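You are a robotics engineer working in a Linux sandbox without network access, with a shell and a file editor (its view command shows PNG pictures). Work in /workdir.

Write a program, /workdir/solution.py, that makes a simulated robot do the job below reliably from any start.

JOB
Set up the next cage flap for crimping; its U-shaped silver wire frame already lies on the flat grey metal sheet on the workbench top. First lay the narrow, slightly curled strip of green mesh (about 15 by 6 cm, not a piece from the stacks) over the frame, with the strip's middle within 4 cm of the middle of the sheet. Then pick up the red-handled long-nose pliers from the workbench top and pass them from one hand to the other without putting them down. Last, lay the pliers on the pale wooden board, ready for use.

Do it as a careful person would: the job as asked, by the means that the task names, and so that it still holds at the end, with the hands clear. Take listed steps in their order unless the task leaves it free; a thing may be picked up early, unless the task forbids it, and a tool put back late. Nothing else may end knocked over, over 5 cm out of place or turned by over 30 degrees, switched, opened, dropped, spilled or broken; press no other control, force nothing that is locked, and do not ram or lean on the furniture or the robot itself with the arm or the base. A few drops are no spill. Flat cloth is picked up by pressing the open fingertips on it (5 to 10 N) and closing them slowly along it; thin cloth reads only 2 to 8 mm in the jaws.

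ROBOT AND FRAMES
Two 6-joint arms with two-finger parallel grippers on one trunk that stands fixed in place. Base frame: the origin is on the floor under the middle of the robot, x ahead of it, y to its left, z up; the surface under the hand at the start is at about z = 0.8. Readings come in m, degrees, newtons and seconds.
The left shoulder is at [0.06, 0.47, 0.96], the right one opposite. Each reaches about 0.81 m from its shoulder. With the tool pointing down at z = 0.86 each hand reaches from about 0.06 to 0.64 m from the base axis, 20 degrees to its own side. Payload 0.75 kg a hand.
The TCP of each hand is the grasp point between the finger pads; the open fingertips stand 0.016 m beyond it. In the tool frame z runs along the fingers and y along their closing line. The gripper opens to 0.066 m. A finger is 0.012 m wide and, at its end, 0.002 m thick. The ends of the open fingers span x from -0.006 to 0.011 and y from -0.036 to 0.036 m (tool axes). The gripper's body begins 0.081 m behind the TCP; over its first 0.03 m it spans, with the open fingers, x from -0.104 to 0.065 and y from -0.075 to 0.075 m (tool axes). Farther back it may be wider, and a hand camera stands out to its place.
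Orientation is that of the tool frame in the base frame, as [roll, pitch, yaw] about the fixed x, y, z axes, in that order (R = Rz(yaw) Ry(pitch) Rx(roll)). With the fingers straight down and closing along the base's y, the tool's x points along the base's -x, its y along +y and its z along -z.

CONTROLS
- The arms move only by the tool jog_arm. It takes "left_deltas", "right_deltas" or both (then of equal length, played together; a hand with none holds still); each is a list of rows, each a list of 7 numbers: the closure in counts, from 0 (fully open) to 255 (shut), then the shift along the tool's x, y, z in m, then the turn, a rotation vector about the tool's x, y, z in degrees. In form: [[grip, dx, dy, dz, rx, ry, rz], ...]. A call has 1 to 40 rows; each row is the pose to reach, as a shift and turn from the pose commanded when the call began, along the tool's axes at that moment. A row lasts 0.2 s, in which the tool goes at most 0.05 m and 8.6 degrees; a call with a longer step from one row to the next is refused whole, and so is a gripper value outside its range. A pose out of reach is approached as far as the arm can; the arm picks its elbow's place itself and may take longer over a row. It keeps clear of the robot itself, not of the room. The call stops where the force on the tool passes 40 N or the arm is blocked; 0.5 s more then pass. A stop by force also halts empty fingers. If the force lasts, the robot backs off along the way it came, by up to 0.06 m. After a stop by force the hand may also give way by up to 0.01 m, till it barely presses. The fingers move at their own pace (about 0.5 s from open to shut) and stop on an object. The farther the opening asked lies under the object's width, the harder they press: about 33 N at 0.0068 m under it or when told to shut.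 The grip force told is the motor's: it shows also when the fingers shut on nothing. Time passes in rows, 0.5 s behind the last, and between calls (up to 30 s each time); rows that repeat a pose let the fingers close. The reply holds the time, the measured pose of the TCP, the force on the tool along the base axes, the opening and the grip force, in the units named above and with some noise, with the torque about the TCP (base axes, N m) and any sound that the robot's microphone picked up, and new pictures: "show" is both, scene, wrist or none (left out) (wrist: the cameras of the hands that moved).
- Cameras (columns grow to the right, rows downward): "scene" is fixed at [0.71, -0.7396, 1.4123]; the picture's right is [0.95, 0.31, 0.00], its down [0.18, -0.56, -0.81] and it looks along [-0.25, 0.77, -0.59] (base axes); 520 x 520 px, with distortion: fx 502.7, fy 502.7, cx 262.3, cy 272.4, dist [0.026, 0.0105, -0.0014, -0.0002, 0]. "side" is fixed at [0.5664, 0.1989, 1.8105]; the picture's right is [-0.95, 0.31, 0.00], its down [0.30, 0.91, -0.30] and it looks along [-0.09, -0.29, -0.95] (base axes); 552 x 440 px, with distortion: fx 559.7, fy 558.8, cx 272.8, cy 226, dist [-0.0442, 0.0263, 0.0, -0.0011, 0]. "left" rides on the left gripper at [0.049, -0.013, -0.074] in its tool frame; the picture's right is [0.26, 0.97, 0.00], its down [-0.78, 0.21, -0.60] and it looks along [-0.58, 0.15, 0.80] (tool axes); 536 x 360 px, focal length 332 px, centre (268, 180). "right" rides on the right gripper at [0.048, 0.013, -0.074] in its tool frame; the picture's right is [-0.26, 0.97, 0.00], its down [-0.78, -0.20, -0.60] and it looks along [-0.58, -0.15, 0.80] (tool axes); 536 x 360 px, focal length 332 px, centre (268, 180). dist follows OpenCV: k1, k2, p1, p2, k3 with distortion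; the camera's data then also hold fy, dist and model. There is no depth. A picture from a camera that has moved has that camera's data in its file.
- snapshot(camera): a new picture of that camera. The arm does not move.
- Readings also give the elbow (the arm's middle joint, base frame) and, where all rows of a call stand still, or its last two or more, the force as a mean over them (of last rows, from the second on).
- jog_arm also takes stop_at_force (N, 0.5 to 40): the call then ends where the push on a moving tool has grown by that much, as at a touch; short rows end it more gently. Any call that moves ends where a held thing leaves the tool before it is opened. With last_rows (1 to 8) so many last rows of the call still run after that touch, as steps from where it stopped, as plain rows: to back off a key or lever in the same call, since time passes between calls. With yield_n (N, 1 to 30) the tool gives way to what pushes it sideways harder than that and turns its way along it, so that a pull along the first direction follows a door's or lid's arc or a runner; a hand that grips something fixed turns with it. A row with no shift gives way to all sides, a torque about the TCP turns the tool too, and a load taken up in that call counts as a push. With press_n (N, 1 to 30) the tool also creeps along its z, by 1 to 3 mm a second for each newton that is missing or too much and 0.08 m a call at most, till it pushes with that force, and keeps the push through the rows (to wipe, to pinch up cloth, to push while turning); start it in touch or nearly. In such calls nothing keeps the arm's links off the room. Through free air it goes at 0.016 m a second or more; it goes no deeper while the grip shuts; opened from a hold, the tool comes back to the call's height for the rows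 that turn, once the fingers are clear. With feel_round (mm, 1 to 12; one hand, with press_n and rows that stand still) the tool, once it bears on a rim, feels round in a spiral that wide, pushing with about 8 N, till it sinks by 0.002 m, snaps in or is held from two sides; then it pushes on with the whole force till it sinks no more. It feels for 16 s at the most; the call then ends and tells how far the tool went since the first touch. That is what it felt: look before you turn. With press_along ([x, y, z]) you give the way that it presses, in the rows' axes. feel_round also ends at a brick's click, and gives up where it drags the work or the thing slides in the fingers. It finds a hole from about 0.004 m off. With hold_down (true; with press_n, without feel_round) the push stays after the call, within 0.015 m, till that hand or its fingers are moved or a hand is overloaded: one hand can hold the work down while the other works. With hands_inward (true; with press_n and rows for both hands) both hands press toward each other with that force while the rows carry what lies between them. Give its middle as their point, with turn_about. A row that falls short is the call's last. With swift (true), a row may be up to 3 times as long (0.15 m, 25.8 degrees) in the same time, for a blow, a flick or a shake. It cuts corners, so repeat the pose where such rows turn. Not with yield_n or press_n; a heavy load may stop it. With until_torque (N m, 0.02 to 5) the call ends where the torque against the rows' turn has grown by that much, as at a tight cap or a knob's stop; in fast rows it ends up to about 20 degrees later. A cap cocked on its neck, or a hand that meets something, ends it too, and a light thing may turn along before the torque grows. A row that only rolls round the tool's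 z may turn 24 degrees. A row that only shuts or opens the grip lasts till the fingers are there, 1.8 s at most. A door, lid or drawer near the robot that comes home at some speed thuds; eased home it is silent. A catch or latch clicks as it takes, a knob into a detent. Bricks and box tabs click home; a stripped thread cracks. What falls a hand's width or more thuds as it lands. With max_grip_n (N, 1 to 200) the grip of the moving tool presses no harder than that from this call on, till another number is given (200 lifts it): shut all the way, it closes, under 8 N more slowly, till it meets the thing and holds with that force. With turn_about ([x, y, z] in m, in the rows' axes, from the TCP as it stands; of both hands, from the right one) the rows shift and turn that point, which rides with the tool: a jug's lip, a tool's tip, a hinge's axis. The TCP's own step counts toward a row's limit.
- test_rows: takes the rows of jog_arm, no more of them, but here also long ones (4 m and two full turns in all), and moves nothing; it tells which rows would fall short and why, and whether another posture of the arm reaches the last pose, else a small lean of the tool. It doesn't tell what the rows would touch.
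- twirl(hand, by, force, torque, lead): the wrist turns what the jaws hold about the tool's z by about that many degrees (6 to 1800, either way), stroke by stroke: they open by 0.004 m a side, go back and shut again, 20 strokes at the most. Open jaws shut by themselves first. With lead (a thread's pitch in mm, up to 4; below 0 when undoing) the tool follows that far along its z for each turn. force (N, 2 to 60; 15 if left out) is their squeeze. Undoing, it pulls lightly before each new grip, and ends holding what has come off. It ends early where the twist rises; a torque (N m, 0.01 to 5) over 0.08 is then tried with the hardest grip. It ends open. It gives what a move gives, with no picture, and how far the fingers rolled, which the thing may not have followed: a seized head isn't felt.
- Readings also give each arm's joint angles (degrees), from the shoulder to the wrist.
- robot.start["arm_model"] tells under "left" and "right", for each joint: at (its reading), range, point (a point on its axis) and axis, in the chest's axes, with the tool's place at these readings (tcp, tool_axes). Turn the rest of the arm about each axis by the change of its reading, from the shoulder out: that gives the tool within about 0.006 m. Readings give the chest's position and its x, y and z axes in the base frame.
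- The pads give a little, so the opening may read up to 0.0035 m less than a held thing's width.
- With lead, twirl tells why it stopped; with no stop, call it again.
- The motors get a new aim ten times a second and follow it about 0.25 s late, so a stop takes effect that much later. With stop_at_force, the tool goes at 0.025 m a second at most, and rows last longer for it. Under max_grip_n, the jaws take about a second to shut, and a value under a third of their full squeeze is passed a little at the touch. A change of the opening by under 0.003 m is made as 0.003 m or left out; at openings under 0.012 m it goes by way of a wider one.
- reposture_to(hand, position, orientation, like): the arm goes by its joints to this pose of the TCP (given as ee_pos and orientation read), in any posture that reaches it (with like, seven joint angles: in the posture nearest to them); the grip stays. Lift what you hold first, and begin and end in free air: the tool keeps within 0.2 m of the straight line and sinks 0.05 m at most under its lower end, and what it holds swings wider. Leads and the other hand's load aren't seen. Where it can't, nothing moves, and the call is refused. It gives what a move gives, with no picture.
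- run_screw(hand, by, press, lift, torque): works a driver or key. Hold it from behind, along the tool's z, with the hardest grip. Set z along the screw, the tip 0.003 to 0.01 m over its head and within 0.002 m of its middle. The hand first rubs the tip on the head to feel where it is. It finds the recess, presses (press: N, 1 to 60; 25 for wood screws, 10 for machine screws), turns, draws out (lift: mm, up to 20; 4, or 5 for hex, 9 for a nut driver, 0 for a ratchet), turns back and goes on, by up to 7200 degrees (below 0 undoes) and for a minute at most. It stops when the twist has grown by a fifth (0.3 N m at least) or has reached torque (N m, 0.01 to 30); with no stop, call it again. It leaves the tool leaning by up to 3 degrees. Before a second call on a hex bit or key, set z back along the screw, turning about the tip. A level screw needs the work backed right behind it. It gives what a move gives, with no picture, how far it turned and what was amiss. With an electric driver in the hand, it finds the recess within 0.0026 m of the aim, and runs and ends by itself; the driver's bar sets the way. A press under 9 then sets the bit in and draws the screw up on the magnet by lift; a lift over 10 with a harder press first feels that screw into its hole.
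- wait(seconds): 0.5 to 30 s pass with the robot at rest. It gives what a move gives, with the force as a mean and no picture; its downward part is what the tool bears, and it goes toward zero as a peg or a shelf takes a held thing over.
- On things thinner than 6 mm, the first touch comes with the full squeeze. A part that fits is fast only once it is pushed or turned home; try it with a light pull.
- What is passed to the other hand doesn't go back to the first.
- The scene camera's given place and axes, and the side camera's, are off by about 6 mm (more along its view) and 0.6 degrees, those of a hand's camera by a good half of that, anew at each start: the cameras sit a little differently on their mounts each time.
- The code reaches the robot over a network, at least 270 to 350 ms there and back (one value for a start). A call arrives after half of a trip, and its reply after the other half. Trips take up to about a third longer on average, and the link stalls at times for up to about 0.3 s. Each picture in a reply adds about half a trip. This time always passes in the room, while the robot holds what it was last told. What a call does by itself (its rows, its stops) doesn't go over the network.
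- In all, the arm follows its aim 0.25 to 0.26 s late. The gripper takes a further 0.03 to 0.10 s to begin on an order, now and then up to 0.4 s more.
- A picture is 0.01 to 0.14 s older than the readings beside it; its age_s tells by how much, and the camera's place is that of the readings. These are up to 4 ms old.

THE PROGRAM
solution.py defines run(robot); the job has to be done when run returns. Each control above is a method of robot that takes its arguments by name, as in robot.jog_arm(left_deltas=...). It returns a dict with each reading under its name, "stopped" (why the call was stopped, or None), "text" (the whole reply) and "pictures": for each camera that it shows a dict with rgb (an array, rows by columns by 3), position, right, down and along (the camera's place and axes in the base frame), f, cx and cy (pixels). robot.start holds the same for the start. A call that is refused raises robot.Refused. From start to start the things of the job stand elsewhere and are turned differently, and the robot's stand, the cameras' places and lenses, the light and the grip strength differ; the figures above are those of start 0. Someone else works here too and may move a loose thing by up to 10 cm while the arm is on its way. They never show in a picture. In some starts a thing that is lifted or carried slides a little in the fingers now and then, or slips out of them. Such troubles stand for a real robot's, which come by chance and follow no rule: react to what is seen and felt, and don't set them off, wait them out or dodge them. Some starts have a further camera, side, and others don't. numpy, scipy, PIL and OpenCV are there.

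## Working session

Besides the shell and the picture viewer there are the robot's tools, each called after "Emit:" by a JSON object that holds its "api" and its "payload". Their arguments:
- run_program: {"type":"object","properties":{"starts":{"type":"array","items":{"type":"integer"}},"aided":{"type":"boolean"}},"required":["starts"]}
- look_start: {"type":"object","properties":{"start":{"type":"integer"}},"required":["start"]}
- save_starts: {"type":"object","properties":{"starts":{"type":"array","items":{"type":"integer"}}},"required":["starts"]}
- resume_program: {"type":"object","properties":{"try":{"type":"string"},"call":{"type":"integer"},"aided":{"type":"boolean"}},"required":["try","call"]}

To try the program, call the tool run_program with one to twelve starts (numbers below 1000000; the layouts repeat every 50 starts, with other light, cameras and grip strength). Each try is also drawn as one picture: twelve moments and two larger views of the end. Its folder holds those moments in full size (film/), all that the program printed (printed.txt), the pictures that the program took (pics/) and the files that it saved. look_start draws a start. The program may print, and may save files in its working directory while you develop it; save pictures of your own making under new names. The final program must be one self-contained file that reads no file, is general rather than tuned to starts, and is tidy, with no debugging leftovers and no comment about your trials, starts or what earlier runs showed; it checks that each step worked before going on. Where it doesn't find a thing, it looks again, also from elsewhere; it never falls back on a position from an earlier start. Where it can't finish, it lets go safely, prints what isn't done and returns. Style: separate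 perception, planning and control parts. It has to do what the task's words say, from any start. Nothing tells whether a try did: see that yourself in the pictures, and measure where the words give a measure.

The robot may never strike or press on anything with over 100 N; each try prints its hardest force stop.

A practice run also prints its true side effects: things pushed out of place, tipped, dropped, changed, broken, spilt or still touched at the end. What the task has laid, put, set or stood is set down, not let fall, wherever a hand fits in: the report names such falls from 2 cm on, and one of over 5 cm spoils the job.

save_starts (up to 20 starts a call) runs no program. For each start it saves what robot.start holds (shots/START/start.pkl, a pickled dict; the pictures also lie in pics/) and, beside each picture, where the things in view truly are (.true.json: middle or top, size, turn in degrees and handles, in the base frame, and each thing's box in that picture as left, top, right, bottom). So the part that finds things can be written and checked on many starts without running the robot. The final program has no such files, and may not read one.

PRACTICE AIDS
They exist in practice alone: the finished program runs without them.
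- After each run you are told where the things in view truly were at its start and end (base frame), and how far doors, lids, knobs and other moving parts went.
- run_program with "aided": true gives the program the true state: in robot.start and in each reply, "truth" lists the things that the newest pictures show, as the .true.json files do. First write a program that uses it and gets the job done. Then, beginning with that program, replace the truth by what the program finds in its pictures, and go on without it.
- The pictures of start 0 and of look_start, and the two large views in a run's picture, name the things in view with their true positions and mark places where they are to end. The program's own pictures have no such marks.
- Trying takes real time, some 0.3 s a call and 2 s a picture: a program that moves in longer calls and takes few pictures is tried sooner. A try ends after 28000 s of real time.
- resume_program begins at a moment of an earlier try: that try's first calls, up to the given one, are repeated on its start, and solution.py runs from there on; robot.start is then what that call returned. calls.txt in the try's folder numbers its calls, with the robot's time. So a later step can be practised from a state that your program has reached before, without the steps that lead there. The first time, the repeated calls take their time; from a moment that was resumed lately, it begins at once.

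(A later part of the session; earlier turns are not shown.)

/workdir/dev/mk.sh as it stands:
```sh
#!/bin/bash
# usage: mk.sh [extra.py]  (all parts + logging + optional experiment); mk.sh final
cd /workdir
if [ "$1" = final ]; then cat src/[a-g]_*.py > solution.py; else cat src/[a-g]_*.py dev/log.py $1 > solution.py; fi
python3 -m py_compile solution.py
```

```bash
cd /workdir; cat src/e_plan.py src/f_rig.py
```

```text
# ======================================================================================
# Planning
# ======================================================================================

OTHER = {"left": "right", "right": "left"}
TOOL_POINTS = np.vstack([*fingers(flat_pose(0, 0, 0, 0), 0.026), GRIPPER, (GRIPPER + [0.003, 0, 0.016]) / 2,
                         [0, 0, -0.22] + 0.05 * CUBE])
PLIERS_POINTS = np.array([[u, side * v, -PLIERS_HEIGHT] for side in (1, -1) for u, v in
                          [(0.052, 0.002), (0.025, 0.006), (0.0, 0.01), (-0.03, 0.017), (-0.065, 0.026), (-0.1, 0.025)]])
PLIERS_BULK = PLIERS_POINTS[PLIERS_POINTS[:, 0] > -0.07]
PLIERS_MIDDLE = np.array([-0.024, 0.0, 0.0])
STRIP_POINTS = np.c_[block(STRIP_SIZE, 0.03), np.full(15, -STRIP_WIRES.height)]
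PASS_HEIGHT = BENCH_Z + 0.056
PASS_ANGLE = 88.0


@dataclass(frozen=True)
class Site:
    """A place to grip the pliers, in their frame, and how the fingers lean there.

    On the bench the fingers end lift above the pliers' underside; in the air they reach depth below it.
    """
    u: float
    v: float
    direction: float
    opening: float
    tilts: tuple = (10, 20, 30, 38, 44, 50, 54, 57)
    squeeze: float = 200
    widths: tuple = (0.007, 0.016)
    lift: float = 0.0
    depth: float = 0.0
    dislike: float = 0.0


@dataclass(frozen=True)
class Grip:
    hand: str
    site: Site
    tilt: float
    skew: float = 0.0

    @cached_property
    def hold(self):
        """The tool's pose in the pliers' frame; the fingers' lowest corner is level with their underside."""
        axes = tool_axes(self.site.direction + self.skew, self.tilt)
        pad, corner = axes @ [0.005, 0.0, 0.011], axes @ [0.010, 0.0, 0.016]
        return Pose(np.array([self.site.u - pad[0], self.site.v - pad[1], -PLIERS_HEIGHT - corner[2]]), axes)


@dataclass(frozen=True)
class Move:
    """A grip on the lying pliers; with a way (poses of the tool), they are slid to the goal and not lifted."""
    cost: float = np.inf
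    grip: Grip = None
    way: list = None
    goal: Pose = None


def cheapest(moves):
    return min(moves, key=lambda move: move.cost, default=Move())


# Two hands fit on one handle if they lean away from each other, and each holds the pliers level.
END = Site(-0.072, -0.0204, 3.0, 0.026, (20, 30, 38, 44, 50, 56), depth=0.003)
NECK = Site(-0.043, -0.0138, 194.0, 0.021, (20, 32, 38, 44, 51), depth=0.001)
# By the head or a handle's tail, far pliers can be steered over the bench to where a hand can pick them up.
STEER_SITES = (Site(0.011, 0.0, 180.0, 0.034, squeeze=14, widths=(0.011, 0.026), lift=0.0015),
               Site(0.019, 0.0, 180.0, 0.034, squeeze=10, widths=(0.009, 0.024), lift=0.0015, dislike=1.5),
               Site(-0.086, -0.0205, 0.0, 0.028, squeeze=14, widths=(0.006, 0.016)),
               Site(-0.086, 0.0205, 0.0, 0.028, squeeze=14, widths=(0.006, 0.016), dislike=1.0))
# The thin, tapering nose holds only square between the very fingertips, for a straight tug. Fingers that
# come askew must skim the bench, or it ducks under them; their pinch then turns the pliers square.
TUG_SITES = tuple(Site(u, 0.0, 180.0, 0.03, squeeze=7, widths=(0.002, 0.02), lift=0.004, dislike=dislike)
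                  for u, dislike in ((0.028, 0.0), (0.033, 0.3), (0.038, 0.8), (0.043, 1.8), (0.047, 3.0)))
TURN_SITES = tuple(replace(site, squeeze=5, lift=0.0005, dislike=site.dislike + 1.0) for site in TUG_SITES)
SKEWS = (0, -10, 10, -20, 20, -30, 30, -40, 40)


def strip_hold(direction, tilt):
    """The tool's pose in the strip's frame: a finger on each long edge, at the crown of its arch."""
    axes = tool_axes(direction, tilt)
    return Pose(-axes @ [0.0025, 0.0, 0.007], axes)


def best(options, what):
    """The option of least cost, from pairs of cost and option."""
    cost, option = min(options, key=lambda pair: pair[0], default=(np.inf, None))
    if not np.isfinite(cost):
        raise Trouble(f"there is no way to {what}")
    return option


class Planner:
    """Chooses hands, grips and poses for the bench as it stands; each choice has a cost."""

    def __init__(self, calibration, things, clutter, moving=None):
        self.calibration, self.things = calibration, things
        grid = bench_grid(*BENCH_AREA, MAP_STEP / 3)[::3, ::3]
        heights = clutter
        for name, size, height in (("sheet", SHEET_SIZE, 0.003), ("board", BOARD_SIZE, BOARD_HEIGHT),
                                   ("strip", STRIP_SIZE, 0.02)):
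            if name != moving:
                heights = np.maximum(heights, height * (covers(things[name], size, grid) > 0))
        self.heights = cv2.dilate(heights, np.ones((7, 7)))
        self.layings = {}

    def ground(self, points):
        cells = ((points[:, :2] - np.min(BENCH_AREA, axis=1)) / MAP_STEP).astype(int)
        return self.heights[tuple(np.clip(cells, 0, np.array(self.heights.shape) - 1).T)]

    def crowding(self, points):
        """The cost of points that reach down into things on the bench."""
        ground = self.ground(points)
        return 0.5 * np.sum((ground > 0) * ramp(ground + BENCH_Z - points[:, 2], -0.004, 0.006))

    def strain(self, hand, pose):
        """The cost of an arm that is near full stretch, near a joint's end or near a straight wrist."""
        model = self.calibration.models[hand]
        if model.slack(pose) <= 0.001:
            return np.inf
        angles = self.calibration.readings_for(hand, pose)
        _, _, elbow, roll, pitch, spin = angles
        if not model.in_range(angles, 1.0) or pitch < 6:
            return np.inf
        return (4 * ramp(elbow, 45, 10) ** 2 + 8 * ramp(elbow, 22, 6) + ramp(elbow, 130, 165) + ramp(pitch, 25, 6)
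                + ramp(pitch, 110, 126) + ramp(max(abs(roll), abs(spin)), 130, 175))

    def effort(self, hand, pose):
        strain = self.strain(hand, pose)
        return strain + self.crowding(pose.apply(TOOL_POINTS)) if np.isfinite(strain) else strain

    def viewpoint(self, hand, target, distance, direction):
        """A pose from which the hand's camera sees a place well, between and above the fingertips."""
        mount = self.calibration.mount(hand)
        ray = mount.R @ [0.0, -0.15, 1.0]
        seen = mount.p + np.outer(np.array([1.0, 1.2, 1.5, 2.0]) * distance, ray / np.linalg.norm(ray))
        options = []
        for turn, tilt, (farther, point) in itertools.product((0, 25, -25, 50, -50), range(-10, 51, 10), enumerate(seen)):
            axes = tool_axes(direction + turn, tilt)
            pose = Pose(target - axes @ point, axes)
            if pose.p[2] > target[2] + 0.075:
                cost = abs(turn) / 30 + abs(tilt - 5) / 30 + 0.6 * farther + self.strain(hand, pose)
                options.append((cost + 0.2 * self.crowding(pose.apply(TOOL_POINTS)), pose))
        return best(options, f"look at {target.round(2)} with the {hand} hand")

    def strip_move(self, goal):
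        """The hand, its hold and where it lays the strip: at the goal, else where the other hand gets on with it."""
        strip, options = self.things["strip"], []
        midway = [flat_pose(x, y, BENCH_Z + STRIP_WIRES.height, yaw) for x, y, yaw in itertools.product(
            (0.36, 0.42), np.arange(-0.15, 0.16, 0.03), range(0, 360, 45))]
        midway = [pose for pose in midway if not self.ground(pose.apply(STRIP_POINTS)).any()
                  and np.linalg.norm(pose.p - strip.p) > 0.04]
        for hand, direction, tilt in itertools.product(HANDS, (0, 180), (0, -10, 10, 20, 30, 40)):
            hold = strip_hold(direction, tilt)
            cost = self.strain(hand, strip @ hold) + abs(tilt) / 25
            if np.isfinite(cost):
                options += [(cost + self.effort(hand, pose @ hold), (hand, hold, pose))
                            for pose in (goal, goal @ flat_pose(0, 0, 0, 180))]
                options += [(cost + 6 + self.strain(hand, pose @ hold) + 10 * np.linalg.norm(pose.p - goal.p),
                             (hand, hold, pose)) for pose in midway]
        return best(options, "bring the strip to the sheet")

    @cached_property
    def board_places(self):
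        """Poses of the pliers on the board, least cost first; only the handles' tails may overhang, at a high cost."""
        board, places = self.things["board"], []
        for du, dv, yaw in itertools.product(np.arange(-6, 7) * 0.015, np.arange(-3, 4) * 0.015, range(0, 360, 15)):
            pose = board @ flat_pose(du, dv, PLIERS_HEIGHT, yaw) @ flat_pose(*-PLIERS_MIDDLE, 0)
            margin = covers(board, BOARD_SIZE, pose.apply(PLIERS_POINTS)).min()
            if covers(board, BOARD_SIZE, pose.apply(PLIERS_BULK)).min() > 0.003:
                cost = 2 * ramp(margin, 0.035, 0.0) ** 2 + 8 * ramp(margin, 0.006, -0.03) + 15 * np.hypot(du, dv)
                places.append((cost, pose))
        return sorted(places, key=lambda place: place[0])

    def laying(self, grip):
        """The cost of laying the pliers on the board with this grip, and the pose to lay them in."""
        if grip not in self.layings:
            found = (np.inf, None)
            for cost, pose in self.board_places:
                if cost < found[0]:
                    found = min(found, (cost + self.effort(grip.hand, pose @ grip.hold), pose), key=lambda pair: pair[0])
            self.layings[grip] = found
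        return self.layings[grip]

    def taking(self, grip):
        """The cost of going on with the other hand from this grip, and that hand's grip."""
        site = NECK if grip.site == END else END
        grips = [Grip(OTHER[grip.hand], site, tilt) for tilt in site.tilts if tilt + grip.tilt >= PASS_ANGLE]
        return min([(self.laying(other)[0] + abs(other.tilt - 44) / 10, other) for other in grips],
                   key=lambda pair: pair[0], default=(np.inf, None))

    def meeting(self, giving, taking):
        """Where the pliers change hands: in easy reach of both, and over the bare bench."""
        side, options = 1 if giving.hand == "right" else -1, []
        for x, y, direction in itertools.product(np.arange(0.36, 0.57, 0.04), np.arange(-0.15, 0.16, 0.025), range(60, 121, 10)):
            pose = flat_pose(x, y, PASS_HEIGHT, side * direction - giving.site.direction)
            cost = self.strain(giving.hand, pose @ giving.hold) + self.strain(taking.hand, pose @ taking.hold)
            if np.isfinite(cost):
                tool = pose @ taking.hold
                cost += self.strain(taking.hand, tool.shifted(-0.045 * tool.R[:, 2])) + abs(direction - 90) / 100
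                options.append((cost + self.crowding(pose.at_height(BENCH_Z + 0.007).apply(PLIERS_POINTS)) / 2, pose))
        return best(options, "pass the pliers from hand to hand")

    def grips(self, hand, sites, skews):
        """The three best grips at these sites on the pliers as they lie."""
        grips = [Grip(hand, site, tilt, skew) for site in sites for tilt in site.tilts for skew in skews]
        moves = [Move(self.effort(hand, self.things["pliers"] @ grip.hold) + grip.site.dislike + (grip.skew / 22) ** 2
                      + ramp(grip.tilt, 40, 60), grip) for grip in grips]
        return [move for move in sorted(moves, key=lambda move: move.cost)[:3] if np.isfinite(move.cost)]

    def squared(self, grip):
        """The pliers' pose once this grip has turned them square to the fingers."""
        return self.things["pliers"] @ grip.hold @ replace(grip, skew=0.0).hold.inverse()

    def sliding(self, grip, goal):
        """The move that slides the pliers to a goal; the fingers may stand up as they go."""
        square, start, shares = replace(grip, skew=0.0), self.squared(grip), np.linspace(0, 1, 13)
        short, moves = wrap(goal.yaw - start.yaw), []
        for turn, last_tilt in itertools.product((short, short - 360 * np.sign(short)), {grip.tilt, 45, 35, 25, 10}):
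            if last_tilt <= grip.tilt and abs(turn) < 200:
                places = [flat_pose(*start.p + share * (goal.p - start.p), start.yaw + share * turn) for share in shares]
                way = [place @ replace(square, tilt=grip.tilt + share * (last_tilt - grip.tilt)).hold
                       for place, share in zip(places, shares)]
                effort = np.mean([self.effort(grip.hand, pose) for pose in way])
                if np.isfinite(effort):
                    angles = [self.calibration.readings_for(grip.hand, pose) for pose in way]
                    scrape = np.mean([self.crowding(place.apply(PLIERS_POINTS)) for place in places])
                    if np.abs(np.diff(angles, axis=0)).max() < 30:
                        moves.append(Move(effort + 3 * scrape + (grip.tilt - last_tilt) / 60, grip, way, goal))
        return cheapest(moves)

    def steering(self, hand, onward):
        """The move that steers the pliers toward where this hand can take one of the onward grips."""
        pliers, chosen = self.things["pliers"], self.grips(hand, STEER_SITES, SKEWS)
        places = [flat_pose(x, y, pliers.p[2], yaw) @ flat_pose(*-PLIERS_MIDDLE, 0) for x, y, yaw in itertools.product(
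            np.arange(0.42, 0.70, 0.03), np.arange(-0.18, 0.19, 0.03), range(0, 360, 15))]
        places = [pose for pose in places if not self.ground(pose.apply(PLIERS_POINTS * [1.15, 1.6, 1])).any()]
        if not chosen or not places:
            return Move()
        marks = np.array([pose.apply(PLIERS_POINTS[[0, 5]]).ravel() for pose in [pliers] + places])
        distances = 6 * np.linalg.norm(marks[:, None] - marks[None, 1:], axis=2)
        picking = np.array([min(cost + 2 * self.effort(hand, pose @ grip.hold) for grip, cost in onward.items())
                            for pose in places])
        costs = distances[0] + np.minimum(picking, 2 + np.min(2 * distances[1:] + picking, axis=1))
        found = Move()
        for taking, k in itertools.product(chosen, np.argsort(costs)[:150]):
            if taking.cost + costs[k] < found.cost and distances[0, k] > 0.2:
                move = self.sliding(taking.grip, places[k])
                found = cheapest([found, replace(move, cost=move.cost + taking.cost + costs[k])])
        return found

    def tugging(self, hand):
        """The move that draws the pliers straight in by the nose, or that first turns them square for it."""
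        chosen, moves = self.grips(hand, TUG_SITES, SKEWS[:1]) + self.grips(hand, TURN_SITES, SKEWS[1:]), []
        for taking, length in itertools.product(chosen, (0.02, 0.04, 0.06)):
            square = self.squared(taking.grip)
            move = self.sliding(taking.grip, square @ flat_pose(length, 0, 0, 0))
            move = replace(move, cost=move.cost + taking.cost + 40 * (0.06 - length))
            moves.append(replace(move, way=[], goal=square) if taking.grip.skew else move)
        return cheapest(moves)

    def pliers_move(self, hand, to_pass):
        """This hand's best next move on the lying pliers, whether it is to pass them on or to lay them."""
        grips = [Grip(hand, site, tilt) for site in (END, NECK) for tilt in site.tilts]
        costs = [(self.taking if to_pass else self.laying)(grip)[0] + abs(grip.tilt - 42) / 20 for grip in grips]
        onward = {grip: cost for grip, cost in zip(grips, costs) if np.isfinite(cost)}
        if not onward:
            return Move()
        least = min(onward.values())
        found = cheapest(Move(cost + self.effort(hand, self.things["pliers"] @ grip.hold), grip)
                         for grip, cost in onward.items())
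        if found.cost > least + 2:
            move = self.steering(hand, {grip: cost for grip, cost in onward.items() if 38 <= grip.tilt <= 44} or onward)
            found = cheapest([found, replace(move, cost=move.cost + 1.5)])
        if found.cost > least + 8:
            move = self.tugging(hand)
            found = cheapest([found, replace(move, cost=move.cost + least + 8)])
        return found


# ======================================================================================
# Control: moving the arms and using the cameras
# ======================================================================================

class Arm:
    """Moves one hand to true poses, making up for its joint offsets and its friction.

    A joint trails its aim by a lag that depends on the way it last turned. The lags start from
    typical values and are measured anew whenever the hand settles in free air.
    """

    TYPICAL_LAG = np.array([[0.1, -0.3, 0.0, 0.15, 0.15, 0.15], [-0.15, -2.6, -0.7, -0.2, -0.25, -0.25]])
    LAG_GAP = np.array([[0.2, 1.5, 0.4, 0.25, 0.3, 0.25], [0.35, 3.3, 0.9, 0.6, 0.55, 0.5]])
    DEAD_BAND = np.array([0.06, 0.08, 0.12, 0.25, 0.2, 0.3])

    def __init__(self, rig, hand):
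        self.rig, self.hand, self.calibration = rig, hand, rig.calibration
        self.model = rig.calibration.models[hand]
        self.closure = 0
        self.lose_track()

    @property
    def angles(self):
        reply = self.rig.reply
        return self.model.from_readings(reply[f"{self.hand}_joint angles"], reply[f"{self.hand}_ee_pos"])

    @property
    def pose(self):
        return self.calibration.tool(self.hand, self.angles)

    @property
    def width(self):
        return self.rig.reply[f"{self.hand}_width"]

    def lose_track(self):
        """After a stop the robot's commanded pose is not known; take it to be where the arm is."""
        self.aim, self.rising = self.angles, np.ones(6, bool)
        self.lag, self.in_step = self.TYPICAL_LAG.copy(), False

    def get_in_step(self):
        """Give the robot an absolute pose that holds the arm still, so that its command is known again."""
        if self.in_step:
            return
        aim = self.angles + self.TYPICAL_LAG.mean(axis=0)
        pose = self.model.pose(aim)
        try:
            self.rig.call("reposture_to", hand=self.hand, position=pose.p.tolist(),
                          orientation=Rotation.from_matrix(pose.R).as_euler("xyz", degrees=True).tolist(),
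                          like=self.model.to_readings(aim).tolist())
            self.aim = aim
        except self.rig.robot.Refused:
            pass
        self.in_step = True

    def send(self, aims, **options):
        """Command these joint aims, as rows of tool poses."""
        poses, last = [], self.aim
        for aim in aims:
            before, after = self.model.pose(last), self.model.pose(aim)
            parts = int(max(np.linalg.norm(after.p - before.p) / 0.04, np.abs(aim - last).max() / 12.0,
                            np.linalg.norm(rotvec(after.R @ before.R.T)) / 7.0)) + 1
            poses += [last + (aim - last) * k / parts for k in range(1, parts + 1)]
            last = aim
        for first in range(0, len(poses), 40):
            origin = self.model.pose(self.aim).inverse()
            steps = [origin @ self.model.pose(aim) for aim in poses[first:first + 40]]
            rows = [[self.closure, *step.p.tolist(), *rotvec(step.R).tolist()] for step in steps]
            try:
                reply = self.rig.call("jog_arm", **{f"{self.hand}_deltas": rows}, **options)
            except self.rig.robot.Refused as refusal:
                self.lose_track()
                raise Trouble(f"a move of the {self.hand} hand was refused: {refusal}")
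            self.aim = poses[first:first + 40][-1]
            if reply["stopped"] or "out of reach" in reply["text"]:
                self.lose_track()
                raise Trouble(f"the {self.hand} hand was stopped: {reply['stopped'] or 'out of reach'}")

    def follow(self, path):
        """Take the joints through these read angles."""
        self.get_in_step()
        at, aim, aims = self.angles, self.aim, []
        for angles in path:
            moves = np.abs(angles - at) > self.DEAD_BAND
            self.rising = np.where(moves, angles > at, self.rising)
            at = np.where(moves, angles, at)
            aim = np.where(moves, angles + np.where(self.rising, *self.lag), aim)
            aim = np.clip(aim, self.model.low + 0.3, self.model.high - 0.3)
            aim[2] = max(aim[2], 3.0)
            aims.append(aim)
        self.send(aims)

    def swing(self, pose, load=None):
        """Go to a pose through free air, all joints turning evenly; neither hand nor load dips on the way."""
        points = TOOL_POINTS if load is None else np.vstack([TOOL_POINTS, load])
        floor = min(end.apply(points)[:, 2].min() for end in (self.pose, pose))
        start, goal = self.angles, self.calibration.readings_for(self.hand, pose)
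        steps = max(np.linalg.norm(pose.p - self.pose.p) / 0.03, np.abs(goal - start).max() / 6.0)
        shares = np.linspace(0, 1, int(steps * (1.0 if load is None else 1.5)) + 3)[1:]
        path = [start + (goal - start) * (share + share ** 2 * (3 - 2 * share)) / 2 for share in shares]
        for angles in path[:-1]:
            lowest = min(self.calibration.tool(self.hand, angles).apply(points), key=lambda point: point[2])
            lever = np.linalg.norm(lowest[:2] - self.model.shoulder[:2])
            angles[1] -= np.degrees(max(floor - 0.002 - lowest[2], 0.0) / lever)
        self.follow(path)
        self.note_lag()

    def trace(self, poses, step=0.01):
        """Go through poses in straight lines, by this much a row."""
        path = []
        for start, end in zip([self.pose] + poses, poses):
            steps = int(max(np.linalg.norm(end.p - start.p) / step,
                            np.linalg.norm(rotvec(end.R @ start.R.T)) / (300 * step))) + 1
            path += [start.toward(end, k / steps) for k in range(1, steps + 1)]
        self.follow([self.calibration.readings_for(self.hand, pose) for pose in path])

    def note_lag(self):
        typical = np.where(self.rising, *self.TYPICAL_LAG)
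        lag = np.clip(self.aim - self.angles, typical - 2.5, typical + 2.5)
        gap = np.clip(np.where(self.rising, lag - self.lag[1], self.lag[0] - lag), *self.LAG_GAP)
        self.lag = np.where(self.rising, [lag, lag - gap], [lag + gap, lag])

    def settle(self, pose, level=0.002, upright=0.005, tries=3):
        """Correct the hand, which is near this pose and free in the air, until it is within these tolerances."""
        for _ in range(tries):
            self.note_lag()
            here = self.pose
            miss, turn = here.p - pose.p, np.linalg.norm(rotvec(here.R @ pose.R.T))
            if np.linalg.norm(miss[:2]) < level and abs(miss[2]) < upright and turn < 1.5:
                return
            self.trace([pose.shifted(miss[2] * UP) if -upright < miss[2] < 0 else pose], 0.005)
        self.note_lag()

    def lower_onto(self, pose, press=0.003):
        """Go down to a pose that lies on the bench, aiming this much lower; tells whether the hand got there."""
        for depth in (press, press + 0.007):
            self.trace([pose.shifted(-depth * UP)], 0.004)
            if self.pose.p[2] < pose.p[2] + 0.003:
                break
        return self.pose.p[2] < pose.p[2] + 0.002 + press

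    def glide_to(self, pose, forward):
        """Reach out to a pose in short, level steps, so that no joint turns back; tells whether its height is true.

        A step back comes first, to measure the lags for the way home.
        """
        self.swing(pose.shifted(0.024 * UP - 0.022 * forward))
        for back, up in ((0.037, 0.027), (0.025, 0.012), (0.015, 0.004), (0.007, 0.0005), (0.0, 0.0)):
            self.trace([pose.shifted(up * UP - back * forward)], 0.004)
            self.note_lag()
        return abs(self.pose.p[2] - pose.p[2]) < 0.0013

    def arrive(self, pose, load=None):
        self.swing(pose, load)
        self.settle(pose)

    def open_to(self, width):
        self.get_in_step()
        self.closure = int(round(255 * (1 - np.clip(width / FULL_OPENING, 0, 1))))
        self.send([self.aim] * 2)

    def squeeze(self, force):
        """Shut the fingers with this force; a gentle grip takes longer."""
        self.get_in_step()
        self.closure = 255
        self.send([self.aim] * (4 if force > 30 else 7), max_grip_n=force)


@dataclass(frozen=True)
class Shot:
    """A picture, with each arm's angles and opening at its time."""
    camera: str
    picture: dict
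    postures: dict


class Rig:
    """The robot with its newest readings, its calibration, its two arms and its cameras."""

    def __init__(self, robot):
        self.robot, self.reply = robot, robot.start
        self.calibration = Calibration(robot.start, {hand: ArmModel(robot.start, hand) for hand in HANDS})
        self.arms = {hand: Arm(self, hand) for hand in HANDS}
        self.room_cameras = [name for name in robot.start["pictures"] if name not in HANDS]
        self.room_poses = {}
        self.balances = {hand: [] for hand in HANDS}

    def call(self, control, **arguments):
        self.reply = getattr(self.robot, control)(**arguments)
        return self.reply

    def shoot(self, camera, learn=True):
        """Take a picture; that of an empty hand in free air also improves the calibration."""
        picture = self.robot.snapshot(camera=camera)["pictures"][camera]
        if learn and camera in HANDS:
            self.calibration.learn(camera, self.arms[camera].angles, picture)
        return Shot(camera, picture, {hand: (arm.angles, arm.width) for hand, arm in self.arms.items()})

    def tool_in(self, shot, hand):
        return self.calibration.tool(hand, shot.postures[hand][0])

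    def sight(self, shot):
        """A shot, placed by the calibration as it stands."""
        parts = {hand: arm_parts(self.calibration, hand, *shot.postures[hand]) for hand in HANDS}
        if shot.camera in HANDS:
            pose = self.calibration.camera(shot.camera, shot.postures[shot.camera][0])[0]
            balances = self.balances[shot.camera]
            sight = Sight(shot.picture, pose, parts[shot.camera][:2] + parts[OTHER[shot.camera]],
                          np.median(balances, axis=0) if len(balances) >= 5 else None)
            balances.append(sight.balance)
            return sight
        if shot.camera not in self.room_poses:
            self.room_poses[shot.camera] = self.calibration.fixed_view(shot.picture).pose
        return Sight(shot.picture, self.room_poses[shot.camera], parts["left"] + parts["right"])

    def sights(self, shots):
        return [self.sight(shot) for shot in shots]

    def room_sights(self):
        return self.sights([self.shoot(camera) for camera in self.room_cameras])
```

```bash
cd /workdir; cat src/g_job.py; cat dev/log.py
```

```text
# ======================================================================================
# Control: the job, step by step
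# ======================================================================================

# Poses for looking over the bench, as x, y, z, yaw and tilt; the further ones are for a second look.
ROUNDS = {"left": [(0.30, 0.30, 1.05, -90, -5), (0.40, 0.10, 1.0, 60, 0), (0.52, 0.15, 0.98, -40, 25),
                   (0.22, 0.18, 1.08, 0, -10)],
          "right": [(0.24, -0.03, 1.0, 0, -10), (0.37, -0.15, 1.0, 90, -10), (0.38, -0.10, 1.0, -70, 0),
                    (0.54, -0.14, 0.98, 35, 25)]}
FURTHER_ROUNDS = {"left": [(0.42, 0.30, 1.04, 0, 10), (0.45, 0.12, 1.02, -20, 5), (0.28, 0.10, 1.0, -110, -10)],
                  "right": [(0.40, -0.25, 1.06, 0, 10), (0.45, -0.10, 1.02, 20, 5), (0.28, -0.10, 1.0, 110, -10)]}
RESTS = {"left": (0.22, 0.38, 1.08, 0, -10), "right": (0.24, -0.33, 1.08, 0, -10)}
VIEW_DISTANCES = {"sheet": 0.33, "board": 0.3, "strip": 0.22, "pliers": 0.2}
ASIDES = (0, 25, -25)
STRIP_SQUEEZE, STRIP_WIDTHS = 6, (0.052, 0.064)


def tool_pose(x, y, z, yaw, tilt):
    return Pose(np.array([x, y, z]), tool_axes(yaw, tilt))


def apart(one, other):
    return np.linalg.norm(one.p[:2] - other.p[:2])


@dataclass(frozen=True)
class Load:
    """What a hand grips: the tool's pose in the thing's frame, and how the fingers stand on it."""
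    name: str
    hold: Pose
    opening: float
    squeeze: float
    widths: tuple

    @staticmethod
    def of_pliers(grip):
        return Load("pliers", grip.hold, grip.site.opening, grip.site.squeeze, grip.site.widths)


class Job:
    """Does the steps in their order; each is checked, and tried anew from a fresh look if it fails."""

    def __init__(self, robot):
        self.rig = Rig(robot)
        self.arms = self.rig.arms
        self.things, self.clutter = {}, None
        self.loads = {}
        self.resting = set()
        self.strip_place = self.board_seen_by = None
        self.first_hand = self.second_hand = self.taking = None
        self.least_overlap, self.setbacks = 0.47, 0
        self.to_do = ["lay the strip over the frame", "pass the pliers from hand to hand", "lay the pliers on the board"]

    def planner(self, moving=None):
        return Planner(self.rig.calibration, self.things, self.clutter, moving)

    # ---- Hands -------------------------------------------------------------------------

    def rest(self, hand):
        """Take an empty hand up and out of the way."""
        arm = self.arms[hand]
        if hand not in self.resting:
            if arm.pose.p[2] < BENCH_Z + 0.09:
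                self.back_off(arm)
            arm.swing(tool_pose(*RESTS[hand]))
            self.resting.add(hand)
        if arm.closure:
            arm.open_to(FULL_OPENING)

    def use(self, hand):
        """This hand's arm, with the other hand out of its way."""
        self.rest(OTHER[hand])
        self.resting.discard(hand)
        return self.arms[hand]

    @staticmethod
    def back_off(arm):
        """Draw the fingers up, and then back along themselves."""
        pose = arm.pose
        arm.trace([pose.shifted(0.012 * UP - 0.01 * pose.R[:, 2]), pose.shifted(0.04 * UP - 0.04 * pose.R[:, 2])], 0.008)

    def let_go(self, arm):
        arm.open_to(self.loads[arm.hand].opening)
        del self.loads[arm.hand]
        self.back_off(arm)
        arm.open_to(FULL_OPENING)

    def grasp(self, arm, load):
        """Shut the fingers on a thing and check that it is as wide as it should be."""
        self.loads[arm.hand] = load
        arm.squeeze(load.squeeze)
        self.check_hold(arm)

    def check_hold(self, arm):
        load = self.loads[arm.hand]
        if not load.widths[0] < arm.width < load.widths[1]:
            raise Trouble(f"the {arm.hand} hand reads {arm.width * 1000:.0f} mm on the {load.name}")

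    def check_level(self, arm, before):
        """Check that the pliers have not tipped in the fingers since this shot; each new grip is allowed more."""
        self.check_hold(arm)
        sights = self.rig.sights([before, self.rig.shoot(arm.hand, learn=False)])
        pliers = self.rig.tool_in(before, arm.hand) @ self.loads[arm.hand].hold.inverse()
        if handles_overlap(*sights, pliers) < self.least_overlap:
            self.least_overlap -= 0.16
            raise Trouble(f"the pliers shifted in the {arm.hand} hand")

    def carry(self, arm, goal):
        """Take the held thing to a pose in the air."""
        load = self.loads[arm.hand]
        arm.arrive(goal @ load.hold, load.hold.inverse().apply(STRIP_POINTS if load.name == "strip" else PLIERS_POINTS))
        self.check_hold(arm)

    def set_down(self, arm, goal):
        """Lower the held thing till it rests in this pose, and let go of it."""
        load = self.loads[arm.hand]
        above = (goal @ load.hold).shifted(0.012 * UP)
        arm.trace([above], 0.008)
        arm.settle(above, 0.003, 0.004, 2)
        arm.lower_onto(goal @ load.hold)
        self.things[load.name] = goal
        self.let_go(arm)

    def recover(self):
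        """Set down whatever is held where it is, and take both hands away."""
        if len(self.loads) == 2:
            giver = self.arms[self.first_hand]
            self.let_go(giver if giver.closure < 255 else self.arms[OTHER[giver.hand]])
        for hand, load in list(self.loads.items()):
            arm = self.arms[hand]
            below = self.things[load.name] = self.resting_pose(load.name, arm.pose @ load.hold.inverse())
            aloft = arm.pose.p[2] > (below @ load.hold).p[2] + 0.015
            if aloft:
                arm.squeeze(load.squeeze)
            if aloft and arm.width > 0.002:
                if load.name == "pliers" and hand != self.first_hand:
                    self.second_hand = hand
                self.set_down(arm, below)
            else:
                self.let_go(arm)
        for hand in sorted(HANDS, key=lambda hand: hand == self.first_hand):
            self.rest(hand)

    def withdraw(self):
        for _ in range(4):
            try:
                return self.recover()
            except Trouble as trouble:
                print(f"While withdrawing, {trouble}.")

    def persist(self, step, tries):
        """Repeat a step until it tells that it is done."""
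        reasons = ["it took too many moves"]
        for _ in range(tries):
            try:
                if step():
                    return
            except Trouble as trouble:
                reasons.append(str(trouble))
                self.setbacks += 1
                print(f"Trying again: {trouble}.")
                self.withdraw()
                if reasons[-4:].count(reasons[-1]) == 4:
                    break
        raise Trouble(reasons[-1])

    # ---- Looking -----------------------------------------------------------------------

    def look_round(self, rounds):
        shots = []
        for hand in HANDS:
            arm = self.use(hand)
            for place in rounds[hand]:
                arm.swing(tool_pose(*place))
                shots.append(self.rig.shoot(hand))
            self.rest(hand)
            shots.append(self.rig.shoot(hand))
        return shots + [self.rig.shoot(camera) for camera in self.rig.room_cameras]

    def note(self, name, sights, near=None):
        """Look for a thing in these sights and keep its pose; tells whether it is there."""
        pose, score = PATTERNS[name].search(sights, near)
        if score > PATTERNS[name].enough:
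            self.things[name] = pose
        return score > PATTERNS[name].enough

    def survey(self):
        """Calibrate the hands and find the things of the job and what else stands about."""
        shots = [self.rig.shoot(hand) for hand in HANDS]
        for rounds in (ROUNDS, FURTHER_ROUNDS):
            shots += self.look_round(rounds)
            for hand in HANDS:
                self.rig.calibration.learn_tips(hand, [shot.picture for shot in shots if shot.camera == hand])
            sights = self.rig.sights(shots)
            missing = [name for name in PATTERNS if not self.note(name, sights)]
            if not missing:
                self.clutter = clutter_heights(sights, self.things)
                return True
        raise Trouble(f"no {' and no '.join(missing)} could be seen")

    def search_everywhere(self, name):
        for hand in HANDS:
            self.rest(hand)
        if not self.note(name, self.rig.room_sights(), self.things[name].p):
            if not any(self.note(name, self.rig.sights(self.look_round(rounds))) for rounds in (ROUNDS, FURTHER_ROUNDS)):
                raise Trouble(f"the {name} could not be seen")

    def inspect(self, hand, name):
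        """Look at a thing from above, following it if it has moved; gives the shot that shows it.

        Each further look, and each one after a setback, is from another side.
        """
        arm = self.arms[hand]
        for look in range(4):
            last = self.things[name]
            middle = last.apply(HANDLES_MIDDLE if name == "pliers" else np.zeros(3))
            direction = bearing(middle - arm.model.shoulder) + ASIDES[(self.setbacks + look) % len(ASIDES)]
            self.use(hand).swing(self.planner().viewpoint(hand, middle, VIEW_DISTANCES[name], direction))
            shot = self.rig.shoot(hand)
            if not self.note(name, [self.rig.sight(shot)], middle):
                self.search_everywhere(name)
            elif apart(self.things[name], last) < 0.035:
                return shot
        raise Trouble(f"the {hand} hand's camera did not find the {name}")

    def has_moved(self, name, hand):
        """Look whether the sheet or the board is still in its place, and note its new one if not."""
        sights = self.rig.room_sights() + [self.rig.sight(self.rig.shoot(hand, learn=False))]
        pose, score = PATTERNS[name].search(sights, self.things[name].p)
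        if score < PATTERNS[name].match(sights, self.things[name], 0.015, 0.0015, (-3.0, 0.0, 3.0))[1] + 0.1:
            return False
        self.things[name] = pose
        return True

    def resting_pose(self, name, pose):
        """The pose in which a thing would lie level on what is under it."""
        middle = pose.apply(PLIERS_MIDDLE if name == "pliers" else np.zeros(3))
        support = max(height * (covers(self.things[base], size, middle) > 0) for base, size, height in
                      (("sheet", SHEET_SIZE, 0.004), ("board", BOARD_SIZE, BOARD_HEIGHT)))
        return flat_pose(*pose.p[:2], BENCH_Z + support + (PLIERS if name == "pliers" else STRIP_WIRES).height, pose.yaw)

    def measure_strip(self, shot, reach):
        pose = fit_strip(self.rig.sight(shot), self.resting_pose("strip", self.things["strip"]), reach)
        if pose is None:
            raise Trouble("the strip's wires did not show where they were expected")
        self.things["strip"] = pose
        return pose

    def measure_pliers(self, shots):
        guess = self.resting_pose("pliers", self.things["pliers"])
        pose = fit_pliers(self.rig.sights(shots), guess, (0.008, 0.008, 0.001), (1.0, 1.0, 6.0))
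        if pose is None:
            raise Trouble("the pliers' handles did not show where they were expected")
        self.things["pliers"] = self.resting_pose("pliers", pose)
        return self.things["pliers"]

    def sights_beside(self, arm, shots):
        """Shots of what this hand holds, each moved along by as much as the hand has crept since."""
        sights = self.rig.sights(shots)
        for sight, shot in zip(sights, shots):
            sight.pose = arm.pose @ self.rig.tool_in(shot, arm.hand).inverse() @ sight.pose
        return sights

    def held_pliers(self, arm, shots):
        """The pliers' pose in the frame of the tool that holds them."""
        sights, guess = self.sights_beside(arm, shots), arm.pose @ self.loads[arm.hand].hold.inverse()
        guess = PLIERS.match(sights[:1], guess, 0.03, 0.0015, np.arange(-9.0, 9.1, 3.0))[0]
        pose = fit_pliers(sights, guess, 0.008, 5.0)
        if pose is None:
            raise Trouble("the pliers' handles did not show in the other hand")
        return arm.pose.inverse() @ pose

    # ---- The strip ---------------------------------------------------------------------

    def find_frame(self):
        """Note the strip's place on the sheet: along it, halfway from its middle to the frame's."""
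        sight = self.rig.sight(self.inspect("right", "sheet"))
        x, y, _ = np.clip(frame_middle(sight, self.things["sheet"]) / 2, -0.012, 0.012)
        self.strip_place = flat_pose(x, y, STRIP_WIRES.height + 0.002, 0.0)
        return True

    def take_strip(self, arm, hold):
        """Come down over the strip, lining the fingers up with its edges, and grip it."""
        for height in (0.05, 0.02, 0.02, 0.02):
            before = self.things["strip"]
            arm.swing((before @ hold).shifted(height * UP))
            arm.settle((before @ hold).shifted(height * UP), 0.003 if height > 0.03 else 0.0012)
            tool = self.measure_strip(self.rig.shoot(arm.hand), (0.005, 0.03)) @ hold
            if apart(self.things["strip"], before) > 0.009:
                raise Trouble("the strip is not where it was")
            if height < 0.03 and abs((arm.pose.p - tool.p) @ tool.R[:, 1]) < 0.0012:
                break
        if not arm.lower_onto(tool.shifted(0.002 * UP)):
            raise Trouble("the fingers did not get down beside the strip")
        self.grasp(arm, Load("strip", hold, FULL_OPENING, STRIP_SQUEEZE, STRIP_WIDTHS))

    def move_strip(self):
        """Move the strip once; tells whether it then lies over the frame."""
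        hand = self.planner("strip").strip_move(self.things["sheet"] @ self.strip_place)[0]
        self.measure_strip(self.inspect(hand, "strip"), 0.016)
        chosen, hold, goal = self.planner("strip").strip_move(self.things["sheet"] @ self.strip_place)
        if chosen != hand:
            return False
        arm = self.arms[hand]
        self.take_strip(arm, hold)
        arm.trace([arm.pose.shifted(0.04 * UP)], 0.008)
        self.carry(arm, goal.shifted(0.03 * UP))
        on_sheet = self.things["sheet"].inverse() @ goal
        if self.has_moved("sheet", hand) and np.linalg.norm(on_sheet.p) < 0.04:
            goal = self.things["sheet"] @ on_sheet
            self.carry(arm, goal.shifted(0.03 * UP))
        self.set_down(arm, goal)
        return self.strip_is_laid()

    def strip_is_laid(self):
        sight = self.rig.sight(self.inspect("right", "sheet"))
        return self.note("strip", [sight], self.things["sheet"].p) and apart(self.things["strip"], self.things["sheet"]) < 0.03

    # ---- The pliers --------------------------------------------------------------------

    def plan_pliers(self, hand):
        move = self.planner().pliers_move(hand, to_pass=not self.second_hand)
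        return replace(move, cost=move.cost + 6 * (self.first_hand == OTHER[hand]))

    def choose_hand(self):
        """The best move on the pliers and a shot of them; each hand judges its reach by its own camera."""
        hands, moves, shots = [self.second_hand] if self.second_hand else HANDS, {}, {}
        while True:
            moves.update({hand: self.plan_pliers(hand) for hand in hands if hand not in shots})
            hand = min(hands, key=lambda hand: (moves[hand].cost, hand in shots))
            if hand in shots:
                return moves[hand], shots[hand]
            if self.board_seen_by != (self.second_hand or OTHER[hand]):
                self.board_seen_by = self.second_hand or OTHER[hand]
                self.inspect(self.board_seen_by, "board")
            shots[hand] = self.inspect(hand, "pliers")
            self.measure_pliers([shots[hand]])
            moves[hand] = self.plan_pliers(hand)

    def last_look(self, grip, shot):
        """Look at the pliers from close by, the way that the fingers will come, and plan the move anew."""
        before = self.measure_pliers([shot])
        direction = before.yaw + grip.site.direction + grip.skew
        self.use(grip.hand).swing(self.planner().viewpoint(grip.hand, before.apply(HANDLES_MIDDLE), 0.16, direction))
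        if apart(self.measure_pliers([shot, self.rig.shoot(grip.hand)]), before) > 0.012:
            raise Trouble("the pliers are not where they were")
        return self.plan_pliers(grip.hand)

    def take_pliers(self, grip):
        """Come down on the pliers as they lie, and grip them."""
        arm, tool = self.arms[grip.hand], self.things["pliers"] @ grip.hold
        arm.open_to(grip.site.opening)
        if grip.site.lift:
            forward = heading(self.things["pliers"].yaw + grip.site.direction + grip.skew / 2)
            there = any(arm.glide_to(tool.shifted(grip.site.lift * UP), forward) for _ in range(4))
        else:
            arm.swing(tool.shifted(0.035 * UP - 0.01 * tool.R[:, 2]))
            arm.trace([tool.shifted(0.02 * UP)], 0.005)
            arm.settle(tool.shifted(0.02 * UP), 0.002, 0.005)
            there = arm.lower_onto(tool, 0.005)
        if not there:
            raise Trouble("the fingers did not get down beside the pliers")
        self.first_hand = grip.hand
        self.grasp(arm, Load.of_pliers(grip))

    def pick_pliers(self):
        """Pick the pliers up and give the grip, or slide them nearer to that and give None."""
        move, shot = self.choose_hand()
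        if np.isfinite(move.cost):
            move = self.last_look(move.grip, shot)
        if not np.isfinite(move.cost):
            raise Trouble("the pliers lie out of reach")
        arm = self.arms[move.grip.hand]
        self.take_pliers(move.grip)
        if move.way is None:
            lying = self.rig.shoot(arm.hand, learn=False)
            arm.trace([arm.pose.shifted(0.045 * UP)], 0.008)
            self.check_level(arm, lying)
            return move.grip
        if move.way:
            arm.trace([pose.shifted(0.006 * UP) for pose in move.way[1:]], 0.008)
        self.things["pliers"] = move.goal
        self.let_go(arm)
        return None

    def reach_round(self, taker, giver, grip):
        """Bring the open fingers round the handle that the other hand holds, looking again as they come nearer.

        The pliers tip over in a grip that is a few millimetres too deep, so the last looks set its depth.
        """
        def place(back=0.0):
            tool = (giver.pose @ in_hand @ grip.hold).shifted((rise - grip.site.depth) * UP)
            return tool.shifted(-back * tool.R[:, 2])

        in_hand, rise = self.loads[giver.hand].hold.inverse(), 0.0
        handles = (giver.pose @ in_hand).apply(HANDLES_MIDDLE)
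        taker.swing(self.planner().viewpoint(taker.hand, handles, 0.24, bearing(place().R[:, 2]) * 0.4))
        shots = [self.rig.shoot(taker.hand)]
        in_hand = self.held_pliers(giver, shots)
        taker.arrive(place(0.045).shifted(0.003 * UP))
        shots.append(self.rig.shoot(taker.hand))
        in_hand = self.held_pliers(giver, shots)
        if place().R[:, 2] @ giver.pose.R[:, 2] > np.cos(np.radians(PASS_ANGLE - 8)):
            raise Trouble("the pliers hang too far askew for the other hand")
        taker.open_to(grip.site.opening)
        taker.trace([place(0.024)], 0.005)
        taker.settle(place(0.024), 0.0015, 0.002)
        for _ in range(4):
            taker.trace([place()], 0.004)
            taker.note_lag()
            sights = self.sights_beside(giver, [shots[-1], self.rig.shoot(taker.hand, learn=False)])
            seen = fit_pliers(sights, giver.pose @ in_hand, 0.004, 2.0)
            if seen is not None:
                rise = np.clip((seen @ grip.hold).p[2] - (giver.pose @ in_hand @ grip.hold).p[2], 0.0, 0.004)
            if apart(taker.pose, place()) < 0.0025 and abs(taker.pose.p[2] - place().p[2]) < 0.0016:
                break

    def pass_pliers(self):
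        """Bring the pliers from the bench through one hand into the other; tells whether they got there."""
        if self.second_hand:
            return True
        giving = self.pick_pliers()
        if giving is None:
            return False
        planner = self.planner()
        taking = planner.taking(giving)[1]
        giver, taker = self.arms[giving.hand], self.arms[taking.hand]
        self.carry(giver, planner.meeting(giving, taking))
        self.resting.discard(taker.hand)
        self.reach_round(taker, giver, taking)
        self.grasp(taker, Load.of_pliers(taking))
        shared = self.rig.shoot(taker.hand, learn=False)
        self.let_go(giver)
        self.check_hold(taker)
        self.second_hand, self.taking = taker.hand, taking
        self.check_level(taker, shared)
        return True

    def lay_pliers(self):
        """Lay the pliers on the board, picking them up again if they were lost; tells whether they lie there."""
        if self.second_hand not in self.loads and self.pliers_are_laid():
            return True
        grip = self.taking if self.second_hand in self.loads else self.pick_pliers()
        if grip is None:
            return False
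        arm = self.use(grip.hand)
        for _ in range(3):
            goal = self.planner().laying(grip)[1]
            if goal is None:
                raise Trouble("the board is out of reach")
            self.carry(arm, goal.shifted(0.03 * UP))
            if not self.has_moved("board", grip.hand):
                break
        self.set_down(arm, goal)
        return self.pliers_are_laid()

    def pliers_are_laid(self):
        shot = self.inspect(self.second_hand, "board")
        if not self.note("pliers", [self.rig.sight(shot)], self.things["pliers"].p):
            return False
        return covers(self.things["board"], BOARD_SIZE, self.measure_pliers([shot]).apply(PLIERS_BULK)).min() > -0.005

    # ---- The whole job -----------------------------------------------------------------

    def do(self):
        self.persist(self.survey, 2)
        self.persist(self.find_frame, 3)
        steps = list(zip(self.to_do, (self.move_strip, self.pass_pliers, self.lay_pliers), (8, 14, 8)))
        for words, step, tries in steps:
            self.persist(step, tries)
            self.to_do.remove(words)
        self.to_do.append("make sure that the strip still lies over the frame")
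        self.persist(lambda: self.strip_is_laid() or self.move_strip(), 4)


def run(robot):
    job = Job(robot)
    try:
        job.do()
        print("Done: the strip lies over the frame, and the pliers changed hands and lie on the board.")
    except Trouble as trouble:
        print(f"Not done: {'; '.join(job.to_do)}. In the end {trouble}.")
    finally:
        job.withdraw()


# ---- development logging ----
import pickle,traceback
np.set_printoptions(suppress=True,linewidth=200,precision=1)
NOTES=[]
def note(*a):
    NOTES.append(' '.join(str(x) for x in a))
class Logged:
    def __init__(s,robot):
        s._r=robot; s.start=robot.start; s.Refused=robot.Refused; s.log=[('start',{},robot.start)]
    def __getattr__(s,name):
        def f(**kw):
            r=getattr(s._r,name)(**kw); s.log.append((name,kw,r))
            odd=[l for l in r['text'].split('\n') if l!='taken' and not l.startswith(('left_','right_','time_s','chest','left joints allow','right joints allow'))]
            if odd: note('   !',len(s.log)-1,name,odd)
            return r
        return f
    def save(s): pickle.dump(s.log,open('log.pkl','wb'))
def fmt(x):
    if isinstance(x,Pose): return f'({x.p[0]:.3f},{x.p[1]:.3f},{x.p[2]:.3f} y{x.yaw:.0f} t{np.degrees(np.arccos(min(1,abs(x.R[2,2])))):.0f})'
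    if isinstance(x,Grip): return f"[{x.hand[0]} {'END' if x.site==END else 'NECK' if x.site==NECK else (x.site.u,x.site.v)} t{x.tilt} k{x.skew}]"
    if isinstance(x,Move): return f'Move {x.cost:.1f} {fmt(x.grip)} {fmt(x.goal)}'
    if isinstance(x,Arm): return x.hand[0]
    if isinstance(x,(float,np.floating)): return f'{x:.4g}'
    if isinstance(x,tuple): return '<'+' '.join(fmt(y) for y in x)+'>'
    if isinstance(x,list): return f'[{len(x)}]'
    if isinstance(x,(Shot,Sight,np.ndarray,dict)): return '.'
    return str(x)
LOG=[None]
def spy(cls,name,extra=None):
    f=getattr(cls,name)
    def g(self,*a,**k):
        try: r=f(self,*a,**k)
        except Trouble as e:
            note(len(LOG[0].log)-1,name,*map(fmt,a),'RAISED',e); raise
        note(len(LOG[0].log)-1,name,*map(fmt,a),'->',fmt(r),extra(self,*a) if extra else ''); return r
    setattr(cls,name,g)
def _e(arm,pose):
    h=arm.pose; return f"err {pose.R.T@(h.p-pose.p)*1e3} dz {(h.p-pose.p)[2]*1e3:.1f} {np.linalg.norm(rotvec(h.R@pose.R.T)):.1f} F {arm.rig.reply[arm.hand+'_ft_force']} e{arm.angles[2]:.0f} p{arm.angles[4]:.0f}"
spy(Arm,'trace',lambda s,p,*a:_e(s,p[-1])); spy(Arm,'swing',lambda s,p,*a:_e(s,p)); spy(Arm,'squeeze',lambda s,*a:f'w{s.width*1e3:.1f} z{s.pose.p[2]*1e3:.1f}')
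spy(Pattern,'search',lambda s,*a:s.cue.__name__)
for n in ('strip_move','meeting'): spy(Planner,n)
for n in ('last_look','choose_hand','measure_strip','measure_pliers','held_pliers','has_moved','strip_is_laid','pliers_are_laid','set_down','search_everywhere'): spy(Job,n)
_ho=handles_overlap
def handles_overlap(*a):
    r=_ho(*a); note(len(LOG[0].log)-1,'overlap',f'{r:.2f}'); return r
_run=run
def run(robot):
    robot=LOG[0]=Logged(robot)
    try: _run(robot)
    except Exception: print(traceback.format_exc()[-900:])
    finally:
        robot.save(); open('notes.txt','w').write('\n'.join(NOTES)+'\n')
```

```bash
cd /workdir; dev/mk.sh
```

```text
(no output)
```

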